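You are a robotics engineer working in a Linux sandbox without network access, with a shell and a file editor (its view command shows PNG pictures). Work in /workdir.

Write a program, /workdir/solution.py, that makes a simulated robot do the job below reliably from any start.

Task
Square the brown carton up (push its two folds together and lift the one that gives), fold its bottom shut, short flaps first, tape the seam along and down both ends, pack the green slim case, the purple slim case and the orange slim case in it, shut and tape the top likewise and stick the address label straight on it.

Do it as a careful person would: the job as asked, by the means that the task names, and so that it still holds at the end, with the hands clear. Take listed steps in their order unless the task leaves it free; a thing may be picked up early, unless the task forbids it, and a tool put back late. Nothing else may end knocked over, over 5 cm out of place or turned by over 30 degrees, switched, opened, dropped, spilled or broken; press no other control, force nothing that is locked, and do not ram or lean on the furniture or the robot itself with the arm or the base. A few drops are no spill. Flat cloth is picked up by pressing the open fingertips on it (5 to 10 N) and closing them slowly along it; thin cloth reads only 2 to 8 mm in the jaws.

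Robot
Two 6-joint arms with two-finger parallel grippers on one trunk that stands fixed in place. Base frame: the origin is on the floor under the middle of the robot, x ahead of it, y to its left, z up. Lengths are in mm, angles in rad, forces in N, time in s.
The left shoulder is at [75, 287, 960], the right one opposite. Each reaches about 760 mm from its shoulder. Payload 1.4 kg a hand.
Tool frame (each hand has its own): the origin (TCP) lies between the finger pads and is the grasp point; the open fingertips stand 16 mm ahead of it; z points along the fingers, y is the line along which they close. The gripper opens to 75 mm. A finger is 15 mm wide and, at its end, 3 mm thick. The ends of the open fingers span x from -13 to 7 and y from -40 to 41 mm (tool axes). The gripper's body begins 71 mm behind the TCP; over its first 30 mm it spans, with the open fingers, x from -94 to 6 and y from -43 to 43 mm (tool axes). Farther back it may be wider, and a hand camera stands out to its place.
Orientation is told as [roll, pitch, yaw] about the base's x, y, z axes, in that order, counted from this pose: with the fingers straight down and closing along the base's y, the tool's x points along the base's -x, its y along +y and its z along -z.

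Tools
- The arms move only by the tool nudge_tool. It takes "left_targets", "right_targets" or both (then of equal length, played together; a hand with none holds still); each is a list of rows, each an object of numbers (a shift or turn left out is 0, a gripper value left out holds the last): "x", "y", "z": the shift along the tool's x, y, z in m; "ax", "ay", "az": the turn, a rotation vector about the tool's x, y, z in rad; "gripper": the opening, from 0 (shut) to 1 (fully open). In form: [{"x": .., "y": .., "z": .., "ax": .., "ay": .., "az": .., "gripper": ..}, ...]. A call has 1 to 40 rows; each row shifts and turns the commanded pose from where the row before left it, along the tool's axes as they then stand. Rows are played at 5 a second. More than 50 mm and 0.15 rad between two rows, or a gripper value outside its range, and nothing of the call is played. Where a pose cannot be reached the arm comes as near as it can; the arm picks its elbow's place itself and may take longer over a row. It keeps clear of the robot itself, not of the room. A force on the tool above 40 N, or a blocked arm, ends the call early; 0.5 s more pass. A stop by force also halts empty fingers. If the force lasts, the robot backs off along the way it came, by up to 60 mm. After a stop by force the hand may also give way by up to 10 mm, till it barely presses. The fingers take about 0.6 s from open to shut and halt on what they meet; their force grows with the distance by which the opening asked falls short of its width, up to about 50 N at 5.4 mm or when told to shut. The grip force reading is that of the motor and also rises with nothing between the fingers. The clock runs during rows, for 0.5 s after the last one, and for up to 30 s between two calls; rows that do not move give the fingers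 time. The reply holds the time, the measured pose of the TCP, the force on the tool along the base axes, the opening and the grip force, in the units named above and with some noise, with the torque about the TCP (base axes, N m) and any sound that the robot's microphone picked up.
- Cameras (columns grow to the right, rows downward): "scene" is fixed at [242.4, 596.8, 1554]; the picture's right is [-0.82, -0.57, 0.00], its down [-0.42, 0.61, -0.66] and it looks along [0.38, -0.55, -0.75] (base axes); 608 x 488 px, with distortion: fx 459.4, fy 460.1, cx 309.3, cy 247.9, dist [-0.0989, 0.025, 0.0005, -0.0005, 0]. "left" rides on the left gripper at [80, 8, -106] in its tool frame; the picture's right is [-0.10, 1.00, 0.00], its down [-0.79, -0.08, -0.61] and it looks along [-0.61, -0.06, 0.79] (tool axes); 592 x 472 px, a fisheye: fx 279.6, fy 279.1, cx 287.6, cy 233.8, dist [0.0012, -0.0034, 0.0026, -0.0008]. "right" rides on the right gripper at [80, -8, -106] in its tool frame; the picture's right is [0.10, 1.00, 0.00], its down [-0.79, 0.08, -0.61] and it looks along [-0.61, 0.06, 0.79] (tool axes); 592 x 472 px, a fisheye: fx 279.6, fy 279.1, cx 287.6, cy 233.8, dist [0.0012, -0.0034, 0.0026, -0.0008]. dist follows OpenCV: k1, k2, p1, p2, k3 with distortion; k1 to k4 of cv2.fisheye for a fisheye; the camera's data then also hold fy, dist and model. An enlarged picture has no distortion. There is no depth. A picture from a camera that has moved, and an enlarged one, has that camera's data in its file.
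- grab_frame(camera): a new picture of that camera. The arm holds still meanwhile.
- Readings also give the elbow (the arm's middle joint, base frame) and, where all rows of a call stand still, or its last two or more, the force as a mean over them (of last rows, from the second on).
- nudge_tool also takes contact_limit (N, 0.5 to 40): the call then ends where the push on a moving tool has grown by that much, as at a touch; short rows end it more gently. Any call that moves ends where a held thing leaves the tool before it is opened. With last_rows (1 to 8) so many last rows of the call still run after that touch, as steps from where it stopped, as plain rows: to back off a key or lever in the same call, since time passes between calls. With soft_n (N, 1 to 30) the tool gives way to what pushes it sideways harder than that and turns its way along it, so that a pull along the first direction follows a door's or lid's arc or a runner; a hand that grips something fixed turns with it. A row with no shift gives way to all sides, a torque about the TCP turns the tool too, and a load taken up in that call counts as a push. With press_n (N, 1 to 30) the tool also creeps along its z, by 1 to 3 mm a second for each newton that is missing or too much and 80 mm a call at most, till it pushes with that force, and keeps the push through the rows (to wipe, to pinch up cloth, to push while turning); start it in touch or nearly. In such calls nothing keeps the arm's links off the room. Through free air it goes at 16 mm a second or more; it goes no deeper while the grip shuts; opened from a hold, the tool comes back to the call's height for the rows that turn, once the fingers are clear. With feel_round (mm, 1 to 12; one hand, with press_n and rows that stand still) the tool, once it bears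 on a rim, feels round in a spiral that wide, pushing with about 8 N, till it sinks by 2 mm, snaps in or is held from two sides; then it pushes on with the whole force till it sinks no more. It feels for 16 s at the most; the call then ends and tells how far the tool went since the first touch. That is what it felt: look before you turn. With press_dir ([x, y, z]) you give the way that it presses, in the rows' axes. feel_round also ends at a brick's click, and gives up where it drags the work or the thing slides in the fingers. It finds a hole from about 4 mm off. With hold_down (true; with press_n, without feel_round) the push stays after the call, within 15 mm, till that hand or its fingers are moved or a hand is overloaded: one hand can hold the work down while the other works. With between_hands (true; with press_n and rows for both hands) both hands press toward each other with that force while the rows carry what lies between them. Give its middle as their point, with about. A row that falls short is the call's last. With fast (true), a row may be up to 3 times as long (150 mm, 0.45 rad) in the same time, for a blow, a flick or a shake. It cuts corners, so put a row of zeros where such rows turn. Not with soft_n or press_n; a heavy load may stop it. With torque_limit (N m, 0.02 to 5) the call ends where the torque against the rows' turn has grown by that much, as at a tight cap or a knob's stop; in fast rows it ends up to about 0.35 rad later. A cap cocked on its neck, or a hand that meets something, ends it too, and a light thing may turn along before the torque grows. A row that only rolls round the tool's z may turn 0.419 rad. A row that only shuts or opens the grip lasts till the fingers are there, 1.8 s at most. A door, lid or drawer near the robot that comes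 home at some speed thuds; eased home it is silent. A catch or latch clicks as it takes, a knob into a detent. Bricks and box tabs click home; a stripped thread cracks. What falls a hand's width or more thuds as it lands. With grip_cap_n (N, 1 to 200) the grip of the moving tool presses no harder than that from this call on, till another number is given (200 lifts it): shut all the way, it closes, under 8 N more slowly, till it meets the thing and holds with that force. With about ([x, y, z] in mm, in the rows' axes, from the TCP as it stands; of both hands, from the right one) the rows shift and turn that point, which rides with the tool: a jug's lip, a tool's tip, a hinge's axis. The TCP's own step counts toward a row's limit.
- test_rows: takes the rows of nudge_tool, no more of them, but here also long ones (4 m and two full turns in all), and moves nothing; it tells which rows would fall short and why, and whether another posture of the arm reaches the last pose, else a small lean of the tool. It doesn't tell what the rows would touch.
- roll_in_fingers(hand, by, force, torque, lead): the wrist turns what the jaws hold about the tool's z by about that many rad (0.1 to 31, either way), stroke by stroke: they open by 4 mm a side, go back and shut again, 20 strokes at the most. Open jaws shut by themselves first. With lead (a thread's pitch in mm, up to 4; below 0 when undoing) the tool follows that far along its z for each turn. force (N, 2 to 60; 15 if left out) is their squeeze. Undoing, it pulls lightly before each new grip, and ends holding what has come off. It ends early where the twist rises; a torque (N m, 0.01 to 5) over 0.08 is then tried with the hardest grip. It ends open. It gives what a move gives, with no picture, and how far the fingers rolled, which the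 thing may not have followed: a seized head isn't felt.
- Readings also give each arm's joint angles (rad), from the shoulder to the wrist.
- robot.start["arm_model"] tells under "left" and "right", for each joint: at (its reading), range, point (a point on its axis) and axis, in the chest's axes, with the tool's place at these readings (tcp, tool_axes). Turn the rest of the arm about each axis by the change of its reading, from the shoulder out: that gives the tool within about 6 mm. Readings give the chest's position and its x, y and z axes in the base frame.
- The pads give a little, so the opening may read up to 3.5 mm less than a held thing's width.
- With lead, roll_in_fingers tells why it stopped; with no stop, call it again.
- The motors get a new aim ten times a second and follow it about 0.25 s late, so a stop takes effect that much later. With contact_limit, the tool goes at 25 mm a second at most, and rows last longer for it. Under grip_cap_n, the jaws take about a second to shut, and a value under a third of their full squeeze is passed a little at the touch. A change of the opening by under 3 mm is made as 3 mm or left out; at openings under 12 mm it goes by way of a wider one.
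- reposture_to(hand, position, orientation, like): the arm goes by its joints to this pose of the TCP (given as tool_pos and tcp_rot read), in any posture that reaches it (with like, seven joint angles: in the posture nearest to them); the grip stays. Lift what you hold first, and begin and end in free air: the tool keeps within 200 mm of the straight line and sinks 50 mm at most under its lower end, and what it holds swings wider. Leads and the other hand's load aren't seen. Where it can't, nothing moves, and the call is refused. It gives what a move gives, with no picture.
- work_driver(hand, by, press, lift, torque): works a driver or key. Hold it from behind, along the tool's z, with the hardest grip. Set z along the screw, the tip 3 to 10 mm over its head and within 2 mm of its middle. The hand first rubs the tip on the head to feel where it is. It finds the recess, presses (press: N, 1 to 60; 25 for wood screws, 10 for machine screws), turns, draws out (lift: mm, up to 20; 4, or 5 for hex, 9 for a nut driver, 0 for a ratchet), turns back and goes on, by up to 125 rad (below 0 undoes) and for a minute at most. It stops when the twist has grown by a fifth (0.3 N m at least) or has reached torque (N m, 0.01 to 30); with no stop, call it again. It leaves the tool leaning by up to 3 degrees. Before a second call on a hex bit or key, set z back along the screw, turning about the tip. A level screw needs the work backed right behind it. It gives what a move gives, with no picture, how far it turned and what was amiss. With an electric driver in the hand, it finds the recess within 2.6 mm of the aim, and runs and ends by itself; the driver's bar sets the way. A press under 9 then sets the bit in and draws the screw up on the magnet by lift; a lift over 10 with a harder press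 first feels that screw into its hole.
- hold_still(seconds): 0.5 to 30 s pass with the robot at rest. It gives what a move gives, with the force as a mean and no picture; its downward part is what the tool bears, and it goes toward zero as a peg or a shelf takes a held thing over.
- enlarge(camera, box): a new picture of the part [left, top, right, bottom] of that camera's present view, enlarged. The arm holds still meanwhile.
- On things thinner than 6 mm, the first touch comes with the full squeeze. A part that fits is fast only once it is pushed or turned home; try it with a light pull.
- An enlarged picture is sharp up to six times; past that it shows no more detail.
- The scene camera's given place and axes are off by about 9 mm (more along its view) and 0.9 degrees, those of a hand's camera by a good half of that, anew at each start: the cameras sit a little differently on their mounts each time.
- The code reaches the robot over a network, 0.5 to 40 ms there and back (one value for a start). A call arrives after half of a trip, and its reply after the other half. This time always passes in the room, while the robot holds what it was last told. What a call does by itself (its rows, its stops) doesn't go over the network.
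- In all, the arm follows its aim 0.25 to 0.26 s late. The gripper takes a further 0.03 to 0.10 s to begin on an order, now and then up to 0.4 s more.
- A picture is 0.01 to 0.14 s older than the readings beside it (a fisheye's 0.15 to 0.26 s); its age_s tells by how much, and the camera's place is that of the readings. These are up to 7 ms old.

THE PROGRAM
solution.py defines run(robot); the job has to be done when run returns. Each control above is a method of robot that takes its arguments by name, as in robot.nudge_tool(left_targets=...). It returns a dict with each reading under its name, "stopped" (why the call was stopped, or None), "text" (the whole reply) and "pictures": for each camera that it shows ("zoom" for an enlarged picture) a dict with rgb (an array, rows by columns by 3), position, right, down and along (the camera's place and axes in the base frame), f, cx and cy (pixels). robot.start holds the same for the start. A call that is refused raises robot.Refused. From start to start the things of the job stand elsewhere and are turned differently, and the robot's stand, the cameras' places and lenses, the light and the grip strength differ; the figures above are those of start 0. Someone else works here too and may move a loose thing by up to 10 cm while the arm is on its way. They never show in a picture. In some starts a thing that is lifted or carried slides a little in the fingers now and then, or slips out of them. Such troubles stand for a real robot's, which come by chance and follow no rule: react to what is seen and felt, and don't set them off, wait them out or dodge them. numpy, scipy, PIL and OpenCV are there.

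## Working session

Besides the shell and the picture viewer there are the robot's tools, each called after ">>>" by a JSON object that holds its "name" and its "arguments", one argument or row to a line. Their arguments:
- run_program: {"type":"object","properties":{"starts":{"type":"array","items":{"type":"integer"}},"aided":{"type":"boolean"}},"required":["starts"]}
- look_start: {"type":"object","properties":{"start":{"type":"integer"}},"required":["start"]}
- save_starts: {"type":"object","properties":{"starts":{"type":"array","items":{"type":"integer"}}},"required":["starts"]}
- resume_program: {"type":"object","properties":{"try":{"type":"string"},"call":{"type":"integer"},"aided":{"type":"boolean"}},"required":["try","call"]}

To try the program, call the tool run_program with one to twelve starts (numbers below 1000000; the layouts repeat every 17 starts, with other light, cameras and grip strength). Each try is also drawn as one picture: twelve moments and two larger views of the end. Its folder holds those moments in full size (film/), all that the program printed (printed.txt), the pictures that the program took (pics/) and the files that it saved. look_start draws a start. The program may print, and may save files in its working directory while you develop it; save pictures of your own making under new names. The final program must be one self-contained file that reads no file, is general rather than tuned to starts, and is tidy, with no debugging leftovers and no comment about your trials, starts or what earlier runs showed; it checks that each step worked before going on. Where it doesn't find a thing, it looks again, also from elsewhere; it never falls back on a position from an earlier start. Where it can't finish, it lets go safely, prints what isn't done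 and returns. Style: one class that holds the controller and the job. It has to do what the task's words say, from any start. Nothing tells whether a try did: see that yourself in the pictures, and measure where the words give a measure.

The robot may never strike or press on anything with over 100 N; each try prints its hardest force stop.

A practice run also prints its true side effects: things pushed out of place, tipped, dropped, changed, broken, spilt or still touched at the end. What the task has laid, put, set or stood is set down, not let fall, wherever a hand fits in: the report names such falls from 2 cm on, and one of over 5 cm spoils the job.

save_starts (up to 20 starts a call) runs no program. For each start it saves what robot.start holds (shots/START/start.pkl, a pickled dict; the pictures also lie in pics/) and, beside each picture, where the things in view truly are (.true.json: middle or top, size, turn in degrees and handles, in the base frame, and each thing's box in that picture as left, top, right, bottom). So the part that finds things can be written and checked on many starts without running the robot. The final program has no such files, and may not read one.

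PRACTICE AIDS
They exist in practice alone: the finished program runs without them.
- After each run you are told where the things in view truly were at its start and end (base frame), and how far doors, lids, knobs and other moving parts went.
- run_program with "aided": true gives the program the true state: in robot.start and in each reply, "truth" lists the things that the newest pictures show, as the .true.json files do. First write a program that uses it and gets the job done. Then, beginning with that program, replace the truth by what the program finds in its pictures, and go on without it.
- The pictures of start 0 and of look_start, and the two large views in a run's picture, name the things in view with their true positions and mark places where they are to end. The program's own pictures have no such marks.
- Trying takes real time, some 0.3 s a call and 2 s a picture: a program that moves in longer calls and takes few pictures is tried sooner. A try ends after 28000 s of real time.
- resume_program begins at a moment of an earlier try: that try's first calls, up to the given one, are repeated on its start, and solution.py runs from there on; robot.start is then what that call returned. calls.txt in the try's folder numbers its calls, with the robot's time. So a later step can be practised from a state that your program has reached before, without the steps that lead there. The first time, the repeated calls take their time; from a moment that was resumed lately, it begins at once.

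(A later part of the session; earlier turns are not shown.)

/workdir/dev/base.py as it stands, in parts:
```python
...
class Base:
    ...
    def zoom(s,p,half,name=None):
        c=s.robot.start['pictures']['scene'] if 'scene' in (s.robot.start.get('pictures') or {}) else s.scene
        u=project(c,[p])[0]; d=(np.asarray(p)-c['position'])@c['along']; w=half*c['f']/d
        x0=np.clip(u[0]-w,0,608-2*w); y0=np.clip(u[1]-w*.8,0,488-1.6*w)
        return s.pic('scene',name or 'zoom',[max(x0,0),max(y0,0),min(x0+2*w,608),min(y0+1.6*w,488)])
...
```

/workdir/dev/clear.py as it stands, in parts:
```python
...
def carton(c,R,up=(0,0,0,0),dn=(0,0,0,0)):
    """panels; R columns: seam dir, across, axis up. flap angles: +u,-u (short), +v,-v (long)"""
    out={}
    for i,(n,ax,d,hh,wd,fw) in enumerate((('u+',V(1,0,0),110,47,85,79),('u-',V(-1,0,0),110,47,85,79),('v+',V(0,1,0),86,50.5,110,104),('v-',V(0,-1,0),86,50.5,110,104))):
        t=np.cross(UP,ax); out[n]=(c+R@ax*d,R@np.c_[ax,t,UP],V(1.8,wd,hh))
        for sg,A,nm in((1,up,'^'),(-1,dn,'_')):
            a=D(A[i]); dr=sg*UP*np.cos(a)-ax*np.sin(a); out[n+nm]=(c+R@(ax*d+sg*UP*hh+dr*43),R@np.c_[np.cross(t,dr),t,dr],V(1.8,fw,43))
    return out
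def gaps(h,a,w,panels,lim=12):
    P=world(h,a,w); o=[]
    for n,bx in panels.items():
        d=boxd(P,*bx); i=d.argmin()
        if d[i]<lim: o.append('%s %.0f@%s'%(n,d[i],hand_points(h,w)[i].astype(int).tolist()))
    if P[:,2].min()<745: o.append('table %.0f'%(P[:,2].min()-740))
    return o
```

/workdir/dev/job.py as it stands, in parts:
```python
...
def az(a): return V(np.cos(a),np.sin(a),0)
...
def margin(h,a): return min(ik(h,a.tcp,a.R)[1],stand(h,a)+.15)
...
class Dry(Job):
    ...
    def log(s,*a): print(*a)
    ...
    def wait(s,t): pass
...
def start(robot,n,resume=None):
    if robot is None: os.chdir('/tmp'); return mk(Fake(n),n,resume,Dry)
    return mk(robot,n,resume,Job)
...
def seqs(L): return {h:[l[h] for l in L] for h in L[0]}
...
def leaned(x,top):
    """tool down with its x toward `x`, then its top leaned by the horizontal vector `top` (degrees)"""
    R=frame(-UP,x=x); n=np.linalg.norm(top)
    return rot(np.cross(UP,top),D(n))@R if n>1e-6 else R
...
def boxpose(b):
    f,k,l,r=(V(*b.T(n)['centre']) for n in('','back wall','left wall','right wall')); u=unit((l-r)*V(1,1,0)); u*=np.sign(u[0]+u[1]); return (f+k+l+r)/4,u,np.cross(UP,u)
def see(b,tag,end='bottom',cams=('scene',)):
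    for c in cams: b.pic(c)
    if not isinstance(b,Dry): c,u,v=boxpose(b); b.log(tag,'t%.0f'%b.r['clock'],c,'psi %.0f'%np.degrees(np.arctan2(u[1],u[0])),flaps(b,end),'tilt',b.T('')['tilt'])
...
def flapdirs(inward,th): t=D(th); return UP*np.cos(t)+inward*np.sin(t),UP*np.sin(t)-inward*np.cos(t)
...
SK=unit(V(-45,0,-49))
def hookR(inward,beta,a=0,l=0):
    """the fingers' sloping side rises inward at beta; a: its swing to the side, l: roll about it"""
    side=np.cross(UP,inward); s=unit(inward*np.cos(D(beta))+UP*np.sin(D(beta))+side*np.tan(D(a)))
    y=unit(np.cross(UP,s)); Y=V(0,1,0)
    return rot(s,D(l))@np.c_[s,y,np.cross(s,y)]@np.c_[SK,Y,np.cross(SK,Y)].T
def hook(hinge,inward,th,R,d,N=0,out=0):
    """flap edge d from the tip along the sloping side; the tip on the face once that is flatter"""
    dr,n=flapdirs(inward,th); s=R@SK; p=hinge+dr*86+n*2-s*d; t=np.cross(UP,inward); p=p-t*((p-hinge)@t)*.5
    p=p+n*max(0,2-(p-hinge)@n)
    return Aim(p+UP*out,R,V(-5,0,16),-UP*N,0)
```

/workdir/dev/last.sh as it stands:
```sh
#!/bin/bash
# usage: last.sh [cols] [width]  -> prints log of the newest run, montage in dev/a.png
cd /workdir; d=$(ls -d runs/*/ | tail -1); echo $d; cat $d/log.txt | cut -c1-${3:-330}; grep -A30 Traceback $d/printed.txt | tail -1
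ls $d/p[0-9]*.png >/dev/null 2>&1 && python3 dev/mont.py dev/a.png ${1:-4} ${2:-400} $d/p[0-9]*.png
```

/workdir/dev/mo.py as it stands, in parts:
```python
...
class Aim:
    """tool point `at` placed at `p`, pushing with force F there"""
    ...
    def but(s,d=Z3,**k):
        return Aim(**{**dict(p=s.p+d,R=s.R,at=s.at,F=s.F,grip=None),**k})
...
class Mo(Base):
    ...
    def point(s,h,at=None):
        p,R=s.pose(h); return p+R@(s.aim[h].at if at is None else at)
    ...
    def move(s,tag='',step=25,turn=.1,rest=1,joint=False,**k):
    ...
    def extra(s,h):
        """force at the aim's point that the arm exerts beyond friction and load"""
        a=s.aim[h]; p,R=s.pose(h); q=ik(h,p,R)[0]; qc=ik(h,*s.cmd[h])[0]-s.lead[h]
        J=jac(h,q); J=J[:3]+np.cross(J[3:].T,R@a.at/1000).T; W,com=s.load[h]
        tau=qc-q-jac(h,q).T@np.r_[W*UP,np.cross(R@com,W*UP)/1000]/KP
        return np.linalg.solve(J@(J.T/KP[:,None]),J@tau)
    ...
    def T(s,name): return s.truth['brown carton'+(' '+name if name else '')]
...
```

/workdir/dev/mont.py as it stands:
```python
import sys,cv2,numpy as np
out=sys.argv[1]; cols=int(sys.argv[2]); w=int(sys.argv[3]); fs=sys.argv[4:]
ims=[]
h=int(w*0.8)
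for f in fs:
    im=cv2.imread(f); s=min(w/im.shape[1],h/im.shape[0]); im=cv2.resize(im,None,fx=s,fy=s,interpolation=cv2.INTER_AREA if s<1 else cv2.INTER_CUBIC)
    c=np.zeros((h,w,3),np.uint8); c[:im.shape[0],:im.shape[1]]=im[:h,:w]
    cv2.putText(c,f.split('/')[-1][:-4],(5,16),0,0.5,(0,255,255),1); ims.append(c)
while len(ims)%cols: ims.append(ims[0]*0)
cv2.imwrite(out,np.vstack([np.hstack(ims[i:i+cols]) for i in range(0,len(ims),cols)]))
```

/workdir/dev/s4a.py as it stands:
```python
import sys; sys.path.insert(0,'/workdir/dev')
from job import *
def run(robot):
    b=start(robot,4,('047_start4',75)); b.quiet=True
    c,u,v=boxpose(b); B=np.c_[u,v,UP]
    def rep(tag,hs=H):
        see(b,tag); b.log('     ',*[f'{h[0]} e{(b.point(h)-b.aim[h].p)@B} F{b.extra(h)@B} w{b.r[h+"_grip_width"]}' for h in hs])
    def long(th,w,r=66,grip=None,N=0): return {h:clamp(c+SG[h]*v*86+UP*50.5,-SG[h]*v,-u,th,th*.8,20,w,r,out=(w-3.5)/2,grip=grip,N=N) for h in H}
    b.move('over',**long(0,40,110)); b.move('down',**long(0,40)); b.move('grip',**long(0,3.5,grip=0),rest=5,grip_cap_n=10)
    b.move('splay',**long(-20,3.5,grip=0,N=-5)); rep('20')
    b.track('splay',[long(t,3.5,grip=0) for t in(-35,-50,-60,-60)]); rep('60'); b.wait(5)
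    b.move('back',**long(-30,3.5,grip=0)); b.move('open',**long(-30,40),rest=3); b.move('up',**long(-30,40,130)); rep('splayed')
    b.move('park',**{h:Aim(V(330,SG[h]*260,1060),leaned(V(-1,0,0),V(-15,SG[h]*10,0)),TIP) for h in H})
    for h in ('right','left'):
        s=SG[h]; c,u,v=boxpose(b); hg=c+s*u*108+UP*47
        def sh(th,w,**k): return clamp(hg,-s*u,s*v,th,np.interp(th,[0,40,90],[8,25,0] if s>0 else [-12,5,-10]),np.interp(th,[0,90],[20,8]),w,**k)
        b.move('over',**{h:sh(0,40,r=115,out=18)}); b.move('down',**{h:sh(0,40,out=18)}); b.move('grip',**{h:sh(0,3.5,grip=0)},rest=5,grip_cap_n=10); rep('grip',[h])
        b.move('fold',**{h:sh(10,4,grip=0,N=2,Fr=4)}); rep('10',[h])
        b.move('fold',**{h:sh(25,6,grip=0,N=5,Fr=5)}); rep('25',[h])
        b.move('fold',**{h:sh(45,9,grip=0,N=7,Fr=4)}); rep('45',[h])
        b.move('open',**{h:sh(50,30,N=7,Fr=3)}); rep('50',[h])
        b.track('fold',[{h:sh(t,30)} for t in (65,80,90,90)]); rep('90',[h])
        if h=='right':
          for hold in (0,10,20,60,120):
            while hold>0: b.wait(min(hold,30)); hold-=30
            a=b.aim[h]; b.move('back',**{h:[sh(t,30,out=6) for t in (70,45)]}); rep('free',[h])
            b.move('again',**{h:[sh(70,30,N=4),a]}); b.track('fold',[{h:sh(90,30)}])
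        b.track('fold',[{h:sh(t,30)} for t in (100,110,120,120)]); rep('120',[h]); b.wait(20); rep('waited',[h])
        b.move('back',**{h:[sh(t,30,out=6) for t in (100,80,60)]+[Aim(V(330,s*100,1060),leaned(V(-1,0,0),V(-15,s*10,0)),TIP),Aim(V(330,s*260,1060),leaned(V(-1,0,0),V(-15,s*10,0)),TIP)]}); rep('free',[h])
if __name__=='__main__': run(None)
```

```bash
cd /workdir
cat > solution.py <<'E'
import sys; sys.path.insert(0,'/workdir/dev')
from job import *
def run(robot):
    b=start(robot,4,('047_start4',75)); b.quiet=True
    def rep(tag,h):
        see(b,tag,cams=('scene',h)); b.log('     ',f'e{(b.point(h)-b.aim[h].p)@B} F{b.extra(h)@B}')
    def chk(tag,h,A,up):
        if not robot: print('chk',tag,'m%.2f'%margin(h,A),gaps(h,A,0,carton(c,B,up)))
        return {h:A}
    c,u,v=boxpose(b); B=np.c_[u,v,UP]
    park={h:Aim(V(330,SG[h]*260,1060),leaned(V(-1,0,0),V(-15,SG[h]*10,0)),TIP,grip=0) for h in H}
    b.move('park',left=[b.aim['left'].but(V(0,60,60)),park['left']],right=[b.aim['right'].but(V(0,-60,60)),park['right']]); h='left'
    for s,a,l in((1,15,10),(-1,20,-15)):
        c,u,v=boxpose(b); B=np.c_[u,v,UP]; inw=-s*u; hg=c+s*u*108+UP*47-np.cross(UP,inw)*a*.8
        def at(th,N=0,out=0):
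            be=np.interp(th,[45,65,80,100,130],[15,21,28,42,52]); k=np.interp(th,[80,110],[1,.5])
            A=hook(hg,inw,th,hookR(inw,be,a*k,l*k),np.interp(th,[0,70],[36,22]),N,out)
            return chk((s,th),h,A,(th,0,0,0) if s>0 else (60,th,0,0))
        b.move('over',**at(0,out=40),joint=True); b.move('down',**at(0,out=6))
        b.move('fold',**seqs([at(10,5),at(20,5),at(35,5),at(50,5),at(65,5),at(80,5),at(95,5),at(110,5),at(118,5)]),step=12); rep('118',h); b.wait(10)
        b.move('back',**seqs([at(t,0,8) for t in (100,80,60)]+[{h:Aim(c+UP*175+v*40-u*40,leaned(v,v*25-u*20),TIP)}])); rep('free',h)
    c,u,v=boxpose(b); B=np.c_[u,v,UP]
    def skid(th,N=0,out=0,du=30):
        R=hookR(-v,np.interp(th,[20,90],[-12,14])); dr,n=flapdirs(v,th)
        return chk(('skid',th),'right',Aim(c-v*86+UP*(50.5+out)+u*du+dr*86+n*2-R@SK*np.interp(th,[0,90],[30,12]),R,V(-5,0,16),-UP*N,0),(88,88,0,th))
    b.move('over',**skid(0,out=40),joint=True); b.move('down',**skid(0,out=6))
    for th,N in((10,6),(22,7),(35,9),(45,12)): b.move('fold',**skid(th,N),step=12); rep('long %d'%th,'right')
    if not robot or b.T('back bottom flap')['now']<35:
        b.move('back',**seqs([skid(20,0,25),skid(0,0,40)])); rep('free','right'); c,u,v=boxpose(b); B=np.c_[u,v,UP]
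        def hold(z,N=0): return chk(('hold',z),'left',Aim(c-u*45+v*5+UP*(49+z),hookR(u,13,12,-20),V(-5,0,16),-UP*N,0),(88,88,0,40))
        b.move('over',**hold(60),joint=True); b.move('hold',**seqs([hold(30,5),hold(-8,10)]),step=12); rep('hold','left')
        b.move('down',**skid(0,out=6,du=60))
        for th,N in((10,6),(22,7),(40,7)): b.move('fold',**skid(th,N,du=60),step=12); rep('long %d'%th,'right')
        b.move('up',left=[hold(100)['left'],park['left']]); rep('up','right')
    for th,N in((60,7),(75,7),(90,9)): b.move('fold',**skid(th,N,du=40),step=12); rep('long %d'%th,'right')
    b.wait(10); b.move('back',**seqs([skid(60,0,15),skid(30,0,40)])); rep('free','right')
if __name__=='__main__': run(None)
E
python3 solution.py | grep -E "^chk|!!" | awk '!s[$0]++' | cut -c1-150
```

```text
   !! margin park right -0.03 [0.51, 0.65, 0.42, 1.57, 1.69, 0.22]Traceback (most recent call last):
  File "/workdir/solution.py", line 37, in <module>
    if __name__=='__main__': run(None)
                             ~~~^^^^^^
  File "/workdir/solution.py", line 12, in run
    b.move('park',left=[b.aim['left'].but(V(0,60,60)),park['left']],right=[b.aim['right'].but(V(0,-60,60)),park['right']]); h='left'
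    ~~~~~~^^^^^^^^^^^^^^^^^^^^^^^^^^^^^^^^^^^^^^^^^^^^^^^^^^^^^^^^^^^^^^^^^^^^^^^^^^^^^^^^^^^^^^^^^^^^^^^^^^^^^^^^^^^^^^^^
  File "/workdir/dev/mo.py", line 63, in move
    if worst<-0.03: raise RuntimeError('margin '+tag)
                    ^^^^^^^^^^^^^^^^^^^^^^^^^^^^^^^^^
RuntimeError: margin park
```

```bash
cd /workdir; sed -i "s/b.move('park',left=\[b.aim\['left'\].but(V(0,60,60)),park\['left'\]\],right=\[b.aim\['right'\].but(V(0,-60,60)),park\['right'\]\])/b.move('park',**park)/" solution.py; python3 solution.py | grep -E "^chk|!!" | awk '!s[$0]++' | cut -c1-150
```

```text
chk (1, 0) m0.15 []
chk (1, 0) m0.15 ['u+^ 6@[-31, -7, -12]']
chk (1, 10) m0.19 ['u+^ 3@[-31, 7, -12]']
chk (1, 20) m0.23 ['u+^ 1@[-23, -5, -4]']
chk (1, 35) m0.28 ['u+^ -0@[-23, -5, -4]']
chk (1, 50) m0.33 ['u+^ 2@[-23, 5, -4]']
chk (1, 65) m0.37 ['u+^ -1@[-14, -4, 6]']
chk (1, 80) m0.39 ['u+^ -1@[-5, -2, 16]']
chk (1, 95) m0.28 ['u+^ 0@[-5, -2, 16]']
chk (1, 110) m0.15 ['u+^ -1@[7, -2, 16]']
chk (1, 118) m0.14 ['u+^ -2@[1, 2, 16]']
chk (1, 100) m0.24 ['u+^ 8@[7, -2, 16]']
chk (1, 80) m0.39 ['u+^ 7@[-5, -2, 16]']
chk (1, 60) m0.36 ['u+^ 7@[-14, -4, 6]']
chk (-1, 0) m0.12 []
chk (-1, 0) m0.26 ['u-^ 5@[-31, 7, -12]']
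chk (-1, 10) m0.24 ['u-^ 0@[-31, 7, -12]']
chk (-1, 20) m0.20 ['u-^ 1@[-23, -5, -4]']
chk (-1, 35) m0.18 ['u-^ 0@[-23, 0, -4]']
chk (-1, 50) m0.18 ['u+^ 10@[-95, 24, -51]', 'u-^ 0@[-23, 5, -4]']
chk (-1, 65) m0.25 ['u+^ 3@[-83, 24, -51]', 'u-^ -0@[-14, 4, 6]']
chk (-1, 80) m0.34 ['u+^ 1@[-83, 24, -51]', 'u-^ -1@[-5, 2, 16]']
chk (-1, 95) m0.36 ['u+^ 2@[-70, 0, -44]', 'u-^ 0@[-5, 2, 16]']
chk (-1, 110) m0.39 ['u+^ -1@[-72, -24, -51]', 'u-^ -1@[7, -2, 16]']
chk (-1, 118) m0.46 ['u+^ -1@[-83, 26, -64]', 'u-^ -2@[1, 2, 16]']
chk (-1, 100) m0.34 ['u+^ 6@[-70, 0, -44]', 'u-^ 7@[7, 2, 16]']
chk (-1, 80) m0.31 ['u+^ 8@[-83, 24, -51]', 'u-^ 7@[-5, 2, 16]']
chk (-1, 60) m0.19 ['u-^ 8@[-14, 4, 6]']
chk ('skid', 0) m0.08 []
chk ('skid', 0) m0.22 ['v-^ 7@[-23, 0, -4]']
chk ('skid', 10) m0.31 ['v-^ 1@[-23, 0, -4]']
chk ('skid', 22) m0.38 ['v-^ 1@[-23, 0, -4]']
chk ('skid', 35) m0.32 ['v-^ 3@[-23, 0, -4]']
chk ('skid', 45) m0.28 ['v-^ 4@[-23, 0, -4]']
chk ('skid', 20) m0.29 []
chk ('hold', 60) m-0.03 ['v+^ 7@[-82, 44, -90]']
   !! margin over left -0.03 [0.44, 0.66, 1.1, 1.57, 0.92, 0.69]Traceback (most recent call last):
  File "/workdir/solution.py", line 37, in <module>
    if __name__=='__main__': run(None)
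                             ~~~^^^^^^
  File "/workdir/solution.py", line 31, in run
    b.move('over',**hold(60),joint=True); b.move('hold',**seqs([hold(30,5),hold(-8,10)]),step=12); rep('hold','left')
    ~~~~~~^^^^^^^^^^^^^^^^^^^^^^^^^^^^^^
  File "/workdir/dev/mo.py", line 63, in move
    if worst<-0.03: raise RuntimeError('margin '+tag)
                    ^^^^^^^^^^^^^^^^^^^^^^^^^^^^^^^^^
RuntimeError: margin over
```

```bash
cd /workdir; sed -i "s/Aim(c-u\*45+v\*5+UP\*(49+z),hookR(u,13,12,-20)/Aim(c-u*45-v*5+UP*(49+z),hookR(u,np.interp(z,[0,60],[15,25]),15,-20)/; s/left=\[hold(100)\['left'\],park\['left'\]\]/left=[hold(60)['left'],Aim(c+UP*175+v*40-u*40,leaned(-u,v*25-u*20),TIP),park['left']]/" solution.py; python3 solution.py | grep -E "^chk|!!" | awk '!s[$0]++' | cut -c1-150 | tail -14
```

```text
chk ('skid', 45) m0.28 ['v-^ 4@[-23, 0, -4]']
chk ('skid', 20) m0.29 []
chk ('hold', 60) m0.15 []
chk ('hold', 30) m0.22 ['v+^ 11@[-52, 44, -90]']
chk ('hold', -8) m0.30 ['u+^ -2@[-70, 21, -44]', 'u-^ -1@[-3, 0, 6]', 'v+^ 5@[-43, 28, -145]']
chk ('skid', 0) m0.11 ['v-^ 7@[-23, 0, -4]']
chk ('skid', 10) m0.21 ['v-^ 1@[-23, 0, -4]']
chk ('skid', 22) m0.29 ['v-^ 1@[-23, 0, -4]']
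chk ('skid', 40) m0.31 ['v-^ 4@[-23, 5, -4]']
chk ('skid', 60) m0.24 ['v-^ 4@[-14, 0, 6]']
chk ('skid', 75) m0.22 ['v-^ 1@[-14, 0, 6]']
chk ('skid', 90) m0.20 ['u+^ -2@[-5, -2, 16]', 'v-^ 1@[-14, 0, 6]']
chk ('skid', 60) m0.24 []
chk ('skid', 30) m0.27 []
```

>>> {"name": "resume_program", "arguments": {
  "try": "047_start4",
  "call": 75,
  "aided": true
}}

```text
start 4: the program ran to its end; ended at 223 s after 66 calls; force stops 0; side effects: none; picture: runs/056_start4/film.png
truly, at the start (base frame, mm): brown carton middle [435.0, 235.0, 742.0], turned -90.0 degrees; green slim case middle [317.0, -175.0, 759.0], turned -90.0 degrees; brown carton inside top [390.0, 235.0, 828.0], turned -90.0 degrees; purple slim case middle [401.0, -175.0, 759.0], turned -90.0 degrees; orange slim case middle [485.0, -175.0, 759.0], turned -90.0 degrees; address label middle [605.0, -180.0, 815.0], turned -90.0 degrees; brown carton right bottom flap middle [345.0, 40.0, 745.0], turned to -0.0 degrees (shut 90.0, open 0.0); brown carton back bottom flap middle [341.0, 65.0, 752.0], turned to 0.0 degrees (shut 90.0, open 0.0); brown carton back wall middle [435.0, 65.0, 752.0], turned to 178.0 degrees (shut 90.0, open 0.0); brown carton front bottom flap middle [341.0, 235.0, 742.0], turned to 0.0 degrees (shut 90.0, open 0.0); brown carton left bottom flap middle [345.0, 260.0, 749.0], turned to 0.0 degrees (shut 90.0, open 0.0); brown carton back top flap middle [529.0, 65.0, 752.0], turned to 0.0 degrees (shut 90.0, open 0.0); brown carton left wall middle [435.0, 260.0, 749.0], turned to 2.0 degrees (shut 90.0, open 0.0); label feeder middle [631.0, -180.0, 777.0], turned -90.0 degrees; brown carton front top flap middle [529.0, 235.0, 742.0], turned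 to 0.0 degrees (shut 90.0, open 0.0); brown carton left top flap middle [525.0, 260.0, 749.0], turned to 0.0 degrees (shut 90.0, open 0.0)
truly, at the end (base frame, mm): brown carton middle [268.0, 161.0, 876.0], turned -163.0 degrees; brown carton inside top [293.0, 78.0, 920.0], turned -163.0 degrees; address label middle [605.0, -180.0, 815.0], turned -90.0 degrees; brown carton back bottom flap middle [311.0, -6.0, 970.0], turned to 1.3 degrees (shut 90.0, open 0.0); brown carton left bottom flap middle [379.0, 104.0, 962.0], turned to 25.4 degrees (shut 90.0, open 0.0); brown carton front bottom flap middle [268.0, 160.0, 970.0], turned to 0.7 degrees (shut 90.0, open 0.0); brown carton right bottom flap middle [224.0, 56.0, 926.0], turned to 85.6 degrees (shut 90.0, open 0.0); brown carton back wall middle [311.0, -7.0, 876.0], turned to 92.2 degrees (shut 90.0, open 0.0); brown carton left wall middle [397.0, 109.0, 876.0], turned to 87.8 degrees (shut 90.0, open 0.0); brown carton right wall middle [182.0, 45.0, 876.0], turned to 87.8 degrees (shut 90.0, open 0.0); brown carton back top flap middle [313.0, -13.0, 782.0], turned to -8.4 degrees (shut 90.0, open 0.0); brown carton left top flap middle [397.0, 109.0, 786.0], turned to 0.5 degrees (shut 90.0, open 0.0); brown carton front top flap middle [270.0, 156.0, 782.0], turned to 7.6 degrees (shut 90.0, open 0.0); brown carton right top flap middle [183.0, 45.0, 786.0], turned to 1.2 degrees (shut 90.0, open 0.0); red tape gun middle [469.0, 484.0, 769.0], turned 10.0 degrees; label feeder middle [631.0, -180.0, 777.0], turned -90.0 degrees
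truly, parts that move: brown carton right bottom flap turns from 90 (shut) to 0 (open) degrees: -0 at the start, -0.1 to 128.5 on the way, 85.6 at the end; brown carton back bottom flap turns from 90 (shut) to 0 (open) degrees: 0 at the start, -0.7 to 3.8 on the way, 1.3 at the end; brown carton back wall turns from 90 (shut) to 0 (open) degrees: 178 at the start, 86.6 to 178 on the way, 92.2 at the end; brown carton front bottom flap turns from 90 (shut) to 0 (open) degrees: 0 at the start, 0 to 0.7 on the way, 0.7 at the end; brown carton left bottom flap turns from 90 (shut) to 0 (open) degrees: 0 at the start, 0 to 56.7 on the way, 25.4 at the end; brown carton back top flap turns from 90 (shut) to 0 (open) degrees: 0 at the start, -18.5 to 3.4 on the way, -8.4 at the end; brown carton left wall turns from 90 (shut) to 0 (open) degrees: 2 at the start, 2 to 93.4 on the way, 87.8 at the end; brown carton front top flap turns from 90 (shut) to 0 (open) degrees: 0 at the start, -2.2 to 18.6 on the way, 7.6 at the end
```

```bash
cd /workdir; dev/last.sh 5 320 | tail -n +2 | grep -v " T " | paste - - | sed 's/ tilt 90//; s/  */ /g'
```

```text
118 t132 [335.2 18.2 876. ] psi 18 l 57 r 0 f 1 b -1 sq 92	 e[24.5 -6.3 34.7] F[ -0.1 -1.7 -14.5]
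free t148 [309.8 6.2 876. ] psi 21 l 32 r 0 f 1 b -1 sq 93	 e[-1.4 -1. 1.1] F[ 0.5 0. -0.5]
118 t159 [320. 11.5 876. ] psi 22 l 32 r 128 f 1 b -1 sq 88	 e[-0.1 3.1 -4.7] F[ 0.1 0.1 -3.3]
free t176 [311.5 5.5 876. ] psi 21 l 30 r 77 f 1 b -1 sq 88	 e[1. 0.2 3.5] F[ 0.2 -0.5 -1.3]
 !! margin over right 0.04 [0.26, 0.47, 1.37, 1.49, 0.54, 1.36]	long 10 t182 [310.2 7.8 876. ] psi 21 l 30 r 77 f 1 b 3 sq 88
 e[ 0.9 -4.6 -0.4] F[ 0.3 2.5 -6.5]	long 22 t184 [306.5 18. 876. ] psi 21 l 30 r 77 f 1 b 3 sq 88
 e[ 1.3 -8.3 3.9] F[ 1.2 5.3 -8.9]	long 35 t185 [301.5 30. 875. ] psi 21 l 30 r 77 f 1 b 3 sq 88
 e[ 1.6 -9.4 12.4] F[ 2. 7.1 -13.1]	long 45 t186 [298.2 39. 873.2] psi 21 l 30 r 77 f 1 b 4 sq 88 tilt 89
 e[ 1.9 -9.1 19.5] F[ 2.4 8.1 -17.8]	 !! margin back right 0.04 [0.26, 0.47, 1.37, 1.49, 0.54, 1.36]
free t188 [303.8 24.2 876. ] psi 21 l 30 r 77 f 1 b 1 sq 88	 e[-3.1 -4.4 -3.6] F[1.7 2.5 0.1]
hold t195 [316. 29.5 876. ] psi 20 l 27 r 126 f 1 b 1 sq 88	 e[ 3.4 13.9 -24.3] F[ 0.7 -0.1 -3.3]
long 10 t198 [315.8 30.2 876. ] psi 20 l 27 r 126 f 1 b 3 sq 88	 e[ 1.1 -7.8 -0.1] F[ 0.8 3.9 -6.8]
long 22 t199 [312.5 38.5 875.8] psi 21 l 27 r 126 f 1 b 4 sq 87	 e[ 1.5 -11.7 3.6] F[ 1.6 6.3 -8.9]
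long 40 t200 [308.5 50.2 874. ] psi 22 l 27 r 125 f 1 b 4 sq 87 tilt 89	 e[ 3.7 -15.9 17.2] F[ 2.5 9.6 -12.3]
up t206 [307.2 62.5 876. ] psi 21 l 25 r 96 f 1 b 3 sq 88	 e[ 4.9 -5.6 18.3] F[ 0.7 4.5 -11.1]
long 60 t208 [300.5 76.2 874. ] psi 20 l 25 r 96 f 1 b 3 sq 88 tilt 89	 e[22.5 -4.8 39.2] F[ -1.2 5.8 -14.8]
long 75 t209 [294.8 88. 873. ] psi 21 l 25 r 96 f 1 b 4 sq 88	 e[22. 0.9 56.9] F[ 0.6 7.3 -18.2]
long 90 t210 [294.5 93.5 873. ] psi 21 l 25 r 87 f 1 b 3 sq 88	 e[23.1 5.5 71.3] F[ 2.5 9.2 -23.4]
free t223 [289.5 77. 876. ] psi 17 l 25 r 86 f 1 b 1 sq 88	 e[-0.8 -3.2 -0.6] F[ 0.8 1.9 -0.3]
```

```bash
cd /workdir; ls runs/056_start4/*.png | head -6; python3 dev/mont.py dev/a.png 2 700 runs/056_start4/p080_scene.png runs/056_start4/p081_left.png
```

```text
runs/056_start4/film.png
runs/056_start4/p080_scene.png
runs/056_start4/p081_left.png
runs/056_start4/p084_scene.png
runs/056_start4/p085_left.png
runs/056_start4/p089_scene.png
```

View /workdir/dev/a.png

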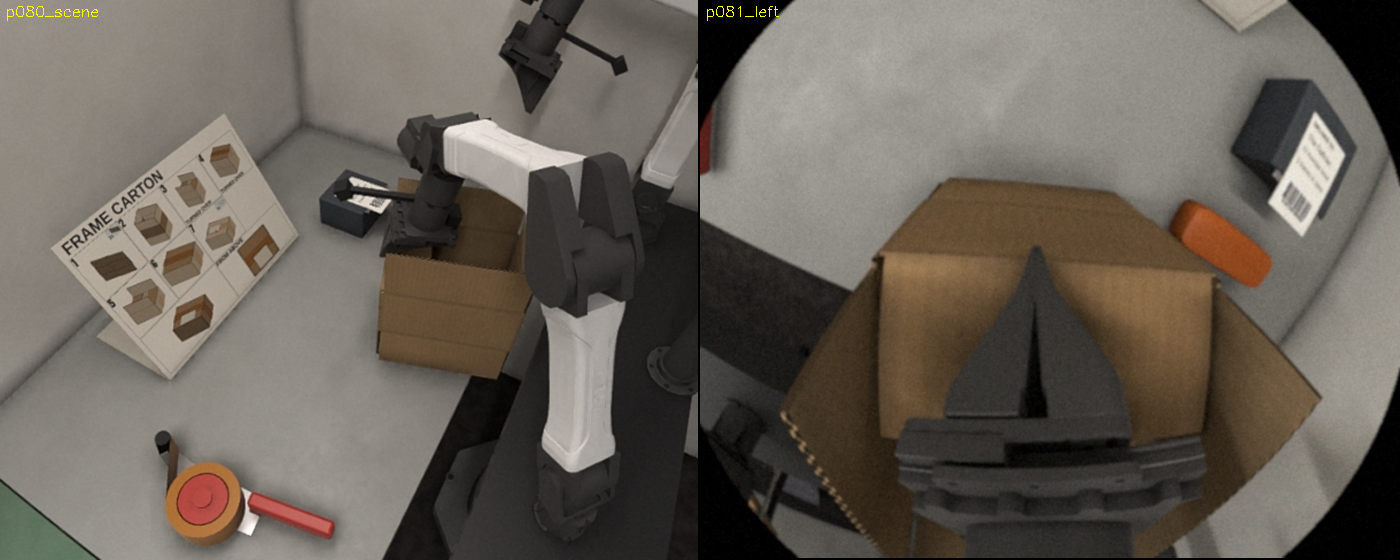

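```bash
cd /workdir
cat > solution.py <<'E'
import sys; sys.path.insert(0,'/workdir/dev')
from job import *
def run(robot):
    b=start(robot,4,('047_start4',75)); b.quiet=True
    def rep(tag,*hs):
        see(b,tag,cams=('scene',)+hs[:1]); b.log('     ',*[f'e{(b.point(h)-b.aim[h].p)@B} F{b.extra(h)@B}' for h in hs])
    def chk(tag,h,A,up):
        if not robot: print('chk',tag,'m%.2f'%margin(h,A),gaps(h,A,0,carton(c,B,up)))
        return {h:A}
    c,u,v=boxpose(b); B=np.c_[u,v,UP]
    park={h:Aim(V(330,SG[h]*260,1060),leaned(V(-1,0,0),V(-15,SG[h]*10,0)),TIP,grip=0) for h in H}
    b.move('park',**park); h='left'
    for s,a,l,off in((1,15,10,10),(-1,18,-18,-12)):
        c,u,v=boxpose(b); B=np.c_[u,v,UP]; inw=-s*u; hg=c+s*u*108+UP*47+v*off
        def at(th,N=0,out=0):
            be=np.interp(th,[45,65,80,100,130],[17,21,28,40,50] if s>0 else [17,20,22,22,22]); k=np.interp(th,[80,110],[1,.6 if s>0 else 1])
            A=hook(hg,inw,th,hookR(inw,be,a*k,l*k),np.interp(th,[0,70],[34,22]),N,out)
            return chk((s,th),h,A,(th,0,0,0) if s>0 else (90,th,0,35*(th>100)))
        b.move('over',**at(0,out=40),joint=True); b.move('down',**seqs([at(0,out=6),at(0,9)])); rep('press',h)
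        b.move('fold',**seqs([at(12,9),at(30,7)]),step=8); rep('30',h)
        b.move('fold',**seqs([at(50,6),at(65,5),at(80,5),at(95,5 if s>0 else 8),at(110,5 if s>0 else 11)]+[at(120,5)]*(s>0)),step=12); rep('end',h)
        if s>0: b.wait(10); b.move('back',**seqs([at(t,0,8) for t in (100,80,60)]+[{h:Aim(c+UP*175+v*40-u*40,leaned(v,v*25-u*20),TIP)}])); rep('free',h)
    c,u,v=boxpose(b); B=np.c_[u,v,UP]
    def skid(th,N=0,out=0,du=55):
        R=hookR(-v,np.interp(th,[20,90],[-14,14])); dr,n=flapdirs(v,th)
        return chk(('skid',th),'right',Aim(c-v*86+UP*(50.5+out)+u*du+dr*86+n*2-R@SK*np.interp(th,[0,40,90],[28,20,12]),R,V(-5,0,16),-UP*N,0),(90,90,0,th))
    b.move('over',**skid(0,out=30,du=40),joint=True); b.move('down',**seqs([skid(0,out=6),skid(0,8)]))
    for th,N in((15,8),(40,7)): b.move('fold',**skid(th,N),step=8); rep('long %d'%th,'right','left')
    b.move('up',left=[at(95,0,8)[h],at(60,0,15)[h],Aim(c+UP*175+v*60-u*50,leaned(-u,v*25-u*20),TIP),park['left']]); rep('up','right')
    b.move('fold',**seqs([skid(60,6,du=40),skid(75,6,du=40),skid(88,6,du=40)]),step=12); rep('long 90','right')
    b.move('back',**seqs([skid(60,0,15,du=30),skid(30,0,30,du=20)])); rep('free','right')
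    c,u,v=boxpose(b); B=np.c_[u,v,UP]
    def pull(th,N=0,out=0):
        return chk(('pull',th),'right',hook(c+v*86+UP*50.5+u*np.interp(th,[0,90],[0,40]),-v,th,hookR(-v,np.interp(th,[0,50,90],[18,18,13])),np.interp(th,[0,50,90],[34,26,12]),N,out),(90,90,th,max(th,47)))
    b.move('over',**pull(0,out=30)); b.move('down',**seqs([pull(0,out=6),pull(0,10)])); rep('press','right')
    b.move('fold',**seqs([pull(12,10),pull(30,8)]),step=8); rep('30','right')
    b.move('fold',**seqs([pull(50,9),pull(70,12),pull(90,15)]),step=10); rep('90','right'); b.zoom(c+UP*50,170)
if __name__=='__main__': run(None)
E
python3 solution.py | grep -E "^chk|!!" | awk '!s[$0]++' | cut -c1-150 | sed "s/'[uv][+-]^ [^']*'\]$/]/" | grep -vE "m0.[1-9].* \[\]$"
```

```text
chk (-1, 95) m0.37 ['u+^ 8@[-95, 24, -51]', ]
chk (-1, 110) m0.44 ['u+^ -1@[-72, 24, -51]', 'u-^ 0@[-5, 2, 16]', ]
chk (-1, 120) m0.49 ['u+^ -2@[-61, 0, -51]', 'u-^ -1@[7, 2, 16]', ]
chk ('skid', 0) m0.09 []
chk ('skid', 88) m0.20 ['u+^ 4@[-5, 0, 16]', ]
chk ('pull', 0) m-0.08 []
   !! margin over right -0.08 [0.8, 0.82, 0.57, 1.48, 1.13, 2.14]Traceback (most recent call last):
  File "/workdir/solution.py", line 38, in <module>
    if __name__=='__main__': run(None)
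                             ~~~^^^^^^
  File "/workdir/solution.py", line 35, in run
    b.move('over',**pull(0,out=30)); b.move('down',**seqs([pull(0,out=6),pull(0,10)])); rep('press','right')
    ~~~~~~^^^^^^^^^^^^^^^^^^^^^^^^^
  File "/workdir/dev/mo.py", line 63, in move
    if worst<-0.03: raise RuntimeError('margin '+tag)
                    ^^^^^^^^^^^^^^^^^^^^^^^^^^^^^^^^^
RuntimeError: margin over
```

```bash
cd /workdir; cat > /tmp/a.py <<'E'
import sys; sys.path.insert(0,'/workdir/dev')
from job import *
for psi in (-10,0,10,19):
 for zc in (876,790):
  c=V(385,20,zc); u=az(D(psi)); v=np.cross(UP,u); B=np.c_[u,v,UP]; out=[]
  for h in H:
    res=[]
    for a in range(-30,31,10):
      for l in range(-40,41,10):
        m=min(margin(h,hook(c+v*86+UP*50-u*20,-v,th,hookR(-v,18,a,l),d,0,o)) for th,d,o in((0,35,30),(45,28,0),(85,12,0)))
        res.append((min(m,.25)-.002*(abs(a)+abs(l)),round(float(m),2),a,l))
    out.append((h,max(res)[1:]))
  print(psi,zc,out)
E
python3 /tmp/a.py
```

```text
-10 876 [('left', (0.38, -20, 30)), ('right', (0.27, 30, 30))]
-10 790 [('left', (0.24, -10, 10)), ('right', (0.27, 30, 30))]
0 876 [('left', (0.35, -30, 30)), ('right', (0.27, 30, 20))]
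0 790 [('left', (0.23, -20, 10)), ('right', (0.32, 30, 10))]
10 876 [('left', (0.26, -30, 40)), ('right', (0.36, 20, 20))]
10 790 [('left', (0.34, -30, 20)), ('right', (0.24, 20, 0))]
19 876 [('left', (0.03, -30, 40)), ('right', (0.31, 10, 20))]
19 790 [('left', (0.27, -30, 30)), ('right', (0.25, 10, 10))]
```

```bash
cd /workdir; sed -i "s/hook(c+v\*86+UP\*50.5+u\*np.interp(th,\[0,90\],\[0,40\]),-v,th,hookR(-v,np.interp(th,\[0,50,90\],\[18,18,13\]))/hook(c+v*86+UP*50.5+u*np.interp(th,[0,90],[0,30]),-v,th,hookR(-v,np.interp(th,[0,50,90],[18,18,13]),np.interp(th,[0,90],[12,0]),np.interp(th,[0,90],[20,5]))/" solution.py; python3 solution.py | grep -E "^chk..pull|!!" | awk '!s[$0]++' | cut -c1-150
```

```text
(no output)
```

>>> {"name": "resume_program", "arguments": {
  "try": "047_start4",
  "call": 75,
  "aided": true
}}

```text
start 4: the program ran to its end; ended at 190 s after 53 calls; force stops 0; side effects: parcel front bottom is still touched; parcel back bottom is still touched; picture: runs/057_start4/film.png
truly, at the start (base frame, mm): brown carton middle [435.0, 235.0, 742.0], turned -90.0 degrees; green slim case middle [317.0, -175.0, 759.0], turned -90.0 degrees; brown carton inside top [390.0, 235.0, 828.0], turned -90.0 degrees; purple slim case middle [401.0, -175.0, 759.0], turned -90.0 degrees; orange slim case middle [485.0, -175.0, 759.0], turned -90.0 degrees; address label middle [605.0, -180.0, 815.0], turned -90.0 degrees; brown carton right bottom flap middle [345.0, 40.0, 745.0], turned to -0.0 degrees (shut 90.0, open 0.0); brown carton back bottom flap middle [341.0, 65.0, 752.0], turned to 0.0 degrees (shut 90.0, open 0.0); brown carton back wall middle [435.0, 65.0, 752.0], turned to 178.0 degrees (shut 90.0, open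 0.0); brown carton front bottom flap middle [341.0, 235.0, 742.0], turned to 0.0 degrees (shut 90.0, open 0.0); brown carton left bottom flap middle [345.0, 260.0, 749.0], turned to 0.0 degrees (shut 90.0, open 0.0); brown carton back top flap middle [529.0, 65.0, 752.0], turned to 0.0 degrees (shut 90.0, open 0.0); brown carton left wall middle [435.0, 260.0, 749.0], turned to 2.0 degrees (shut 90.0, open 0.0); label feeder middle [631.0, -180.0, 777.0], turned -90.0 degrees; brown carton front top flap middle [529.0, 235.0, 742.0], turned to 0.0 degrees (shut 90.0, open 0.0); brown carton left top flap middle [525.0, 260.0, 749.0], turned to 0.0 degrees (shut 90.0, open 0.0)
truly, at the end (base frame, mm): brown carton middle [364.0, 82.0, 876.0], turned -163.0 degrees; green slim case middle [319.0, -186.0, 759.0], turned -90.0 degrees; brown carton inside top [390.0, -2.0, 919.0], turned -163.0 degrees; address label middle [605.0, -180.0, 815.0], turned -90.0 degrees; brown carton front bottom flap middle [377.0, 40.0, 926.0], turned to 90.3 degrees (shut 90.0, open 0.0); brown carton right bottom flap middle [323.0, -23.0, 921.0], turned to 90.0 degrees (shut 90.0, open 0.0); brown carton left bottom flap middle [454.0, 19.0, 921.0], turned to 90.0 degrees (shut 90.0, open 0.0); brown carton back bottom flap middle [400.0, -45.0, 931.0], turned to 81.5 degrees (shut 90.0, open 0.0); brown carton right wall middle [281.0, -34.0, 875.0], turned to 88.8 degrees (shut 90.0, open 0.0); brown carton left wall middle [495.0, 32.0, 875.0], turned to 88.8 degrees (shut 90.0, open 0.0); brown carton back wall middle [412.0, -85.0, 873.0], turned to 91.2 degrees (shut 90.0, open 0.0); brown carton front top flap middle [363.0, 87.0, 783.0], turned to -4.0 degrees (shut 90.0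, open 0.0); brown carton right top flap middle [281.0, -32.0, 785.0], turned to 1.3 degrees (shut 90.0, open 0.0); brown carton left top flap middle [494.0, 33.0, 785.0], turned to 0.0 degrees (shut 90.0, open 0.0); brown carton back top flap middle [408.0, -71.0, 781.0], turned to 16.7 degrees (shut 90.0, open 0.0); label feeder middle [631.0, -180.0, 777.0], turned -90.0 degrees
truly, parts that move: brown carton right bottom flap turns from 90 (shut) to 0 (open) degrees: -0 at the start, -0 to 134.7 on the way, 90 at the end; brown carton back bottom flap turns from 90 (shut) to 0 (open) degrees: 0 at the start, -0.7 to 88 on the way, 81.5 at the end; brown carton back wall turns from 90 (shut) to 0 (open) degrees: 178 at the start, 86.9 to 178 on the way, 91.2 at the end; brown carton front bottom flap turns from 90 (shut) to 0 (open) degrees: 0 at the start, -0.3 to 90.3 on the way, 90.3 at the end; brown carton left bottom flap turns from 90 (shut) to 0 (open) degrees: 0 at the start, -0.6 to 124.1 on the way, 90 at the end; brown carton back top flap turns from 90 (shut) to 0 (open) degrees: 0 at the start, -0.8 to 16.7 on the way, 16.7 at the end; brown carton left wall turns from 90 (shut) to 0 (open) degrees: 2 at the start, 2 to 93.1 on the way, 88.8 at the end; brown carton front top flap turns from 90 (shut) to 0 (open) degrees: 0 at the start, -4.3 to 2.5 on the way, -4 at the end
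```

```bash
cd /workdir; dev/last.sh 5 320 | tail -n +2 | grep -v " T " | tr '\n' '~' | sed 's/~     / /g; s/ tilt 90//g; s/  */ /g' | tr '~' '\n'
```

```text
press t128 [381. 36.8 876. ] psi 17 l -1 r 0 f 1 b -0 sq 93 e[-3.6 4.6 -3. ] F[ 0.8 -0.6 -9. ]
30 t130 [381. 36.8 876. ] psi 17 l 31 r 0 f 1 b -0 sq 93 e[-1.4 3.6 -4.6] F[-0.2 -0.4 -6.2]
end t134 [376.8 35. 876. ] psi 17 l 124 r 0 f 1 b -1 sq 92 e[-1.1 -1.3 -0.9] F[ 0.1 0.3 -4.7]
free t149 [383. 37.5 876. ] psi 17 l 75 r 0 f 1 b -1 sq 90 e[-0.5 -0.8 1.3] F[ 0.3 -0. -0.5]
press t156 [383. 37. 876.] psi 17 l 75 r 0 f 1 b -1 sq 90 e[-3.6 4.2 3.3] F[ 0. -1.4 -10.4]
30 t158 [383. 35.2 876. ] psi 17 l 75 r 37 f 1 b -1 sq 90 e[ 0.1 1.8 -4.3] F[ 0.3 0.1 -5.9]
end t162 [389. 40. 876.] psi 17 l 110 r 134 f 1 b -1 sq 90 e[ -2.6 10.5 -22.8] F[ 1.5 0.8 -4.4]
 !! margin over right 0.04 [0.27, 0.79, 0.9, 1.5, 0.5, 1.52]
long 15 t169 [389. 42. 876.] psi 17 l 113 r 134 f 1 b 10 sq 90 e[ 0.6 -7.1 -0.8] F[ 0.8 2.7 -8.3] e[ 1. 12.8 -28.1] F[ 1.1 0.6 -3.1]
long 40 t171 [388.5 42.2 876. ] psi 17 l 113 r 135 f 1 b 30 sq 90 e[ 0.9 -6.6 7.5] F[ 0.9 3. -8.7] e[ 1.9 13.8 -29.1] F[ 0.9 0.4 -3. ]
up t176 [388. 43.8 876. ] psi 17 l 85 r 86 f 1 b 32 sq 90 e[ 0.5 -2.9 5.9] F[ 0.5 1.5 -8.2]
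long 90 t179 [384.5 26.5 876. ] psi 17 l 90 r 90 f 1 b 88 sq 89 e[ 5. -1.4 -3.3] F[-1. -0.3 -5.1]
free t181 [374.5 24.2 876. ] psi 18 l 86 r 89 f 1 b 44 sq 88 e[-0.3 -2.1 -7.8] F[0.2 0.4 1.2]
press t185 [374.5 24.2 876. ] psi 18 l 84 r 89 f -0 b 44 sq 88 e[-4. -1.2 2.8] F[ 0.9 1. -11. ]
30 t187 [377.8 17.5 876. ] psi 17 l 85 r 88 f 19 b 40 sq 89 e[-13. 9.6 8.2] F[ 2.1 -1.1 -9.3]
90 t190 [388. -1.2 874.8] psi 17 l 90 r 90 f 90 b 82 sq 89 tilt 91 e[-25.2 9.2 -3.6] F[ 2.8 -2.1 -14.7]
```

```bash
cd /workdir; cp solution.py dev/s4.py
tail -3 runs/057_start4/calls.txt; cat runs/019_start4/solution.py; ls runs/019_start4 runs/020_start4 runs/021_start4 runs/018* | grep png; grep -l -i leaf runs/*/solution.py
```

```text
126 189.9 s grab_frame
127 190.0 s grab_frame
128 190.1 s enlarge
import sys; sys.path.insert(0,'/workdir/dev')
from base import *
def run(robot):
    b=mk(robot,4); b.keep=lambda n:'gun' in n
    c,G=V(469,484,769),Rz(D(10))
    p=c+G@V(-75,-16,0); R=G@R0
    b.go(left=[(p+V(0,0,90),R,55),(p+V(0,0,-10),R)]); b.grip('left',0)
    R2=Rz(D(108))@R0; p2=V(400,410,769)
    at=V(-100,15,0)
    b.go(left=[pushing('left',p+V(0,0,60),R,(0,0,5),at),pushing('left',p2+V(0,0,60),R2,(0,0,5),at),(p2+V(0,0,-8),R2)])
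    b.grip('left',55); b.by('left',V(0,0,110)); b.pic('left')
    c,G=gun_truth(b); p=c+G@V(-45,-16,0); R=G@Rz(PI)@R0
    R1=Rz(D(20))@R0
    b.go(left=[(p+V(0,0,100),R1),(p+V(0,0,100),R),(p+V(0,0,-10),R)]); b.grip('left',0); b.pic('left')
    b.go(left=pushing('left',p+V(0,0,130),R,(0,0,5),GCOM)); b.pic('left')
    Rm=Rz(D(-30))@Ry(D(-45))@R0
    b.go(left=[pushing('left',V(400,330,1000),Rm@Rz(D(-60))*1,(0,0,5),GCOM)]) if 0 else None
    b.log(ik('left',*b.pose('left')),ik('left',*gunpose(V(435,150,840),D(80),0)))
    q0=ik('left',*b.cmd['left'])[0]; q1=ik('left',*gunpose(V(435,150,840),D(80),0))[0]
    path=[fk('left',q0+(q1-q0)*t) for t in np.linspace(0,1,20)[1:]]
    b.log([int((p+R@ROLLER)[2]) for p,R in path])
film.png
p002_head.png
p004_mid.png
p006_l.png
p008_r.png
film.png
p006_left.png
p009_left.png
p011_left.png
film.png
p014_above.png
p016_down.png
p018_pull40.png
p020_pull120.png
p022_tilt0.png
p024_tilt-15.png
film.png
p015_above.png
p017_down.png
p019_pull40.png
p021_pull120.png
p023_up.png
p024_zoom.png
```

View /workdir/runs/057_start4/p128_zoom.png

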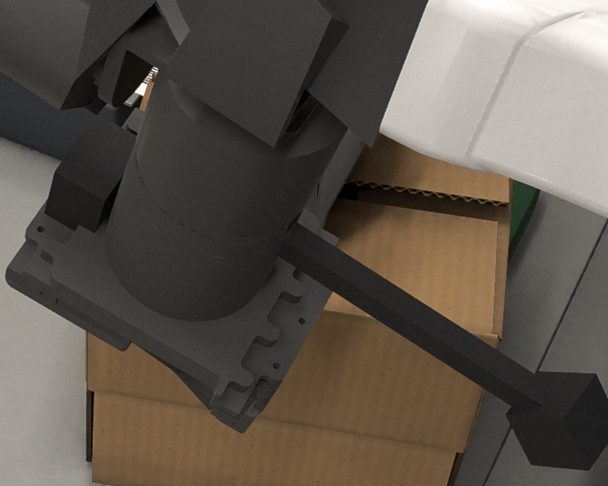

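```bash
cd /workdir; ls runs/00[1-3]*/ runs/00[1-3]*/pics | grep png | head -40; python3 dev/mont.py dev/a.png 2 640 runs/018_start4/p002_head.png runs/018_start4/p004_mid.png runs/018_start4/p006_l.png runs/018_start4/p008_r.png; cat runs/021_start4/solution.py
```

```text
000_left.png
000_right.png
000_scene.png
film.png
000_left.png
000_right.png
000_scene.png
001_zoom.png
002_zoom.png
003_zoom.png
004_zoom.png
005_zoom.png
006_zoom.png
007_zoom.png
008_zoom.png
009_zoom.png
import sys; sys.path.insert(0,'/workdir/dev')
from base import *
def run(robot):
    b=mk(robot,4,('019_start4',11)); b.keep=lambda n:'gun' in n or n=='brown carton'
    psi=D(80); m=V(np.cos(psi),np.sin(psi),0); c=V(510,30,765)
    jgo(b,left=gunpose(c+V(0,100,130),psi,D(30)))
    jgo(b,left=gunpose(c+V(0,0,50),psi,D(30)))
    b.go(right=(V(420,-120,900),Rz(D(40))@Ry(D(-60))@R0,75))
    def see(s,t): 
        p,R=b.pose('left'); b.log('   roller',p+R@ROLLER); hz(b,'right',p+R@ROLLER+V(0,0,10)-20*m,70,t)
    see(0,'above')
    b.go('down',left=gunpose(c,psi,D(30),(0,0,-12)),step=10); see(0,'down')
    for s in (40,120):
        b.go('pull',left=gunpose(c+s*m,psi,D(30),V(0,0,-12)+2*m),step=10); see(s,f'pull{s}')
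    b.go('up',left=gunpose(c+s*m+V(0,0,60),psi,D(30)),step=10); see(s,'up'); b.zoom(c+60*m,150)
```

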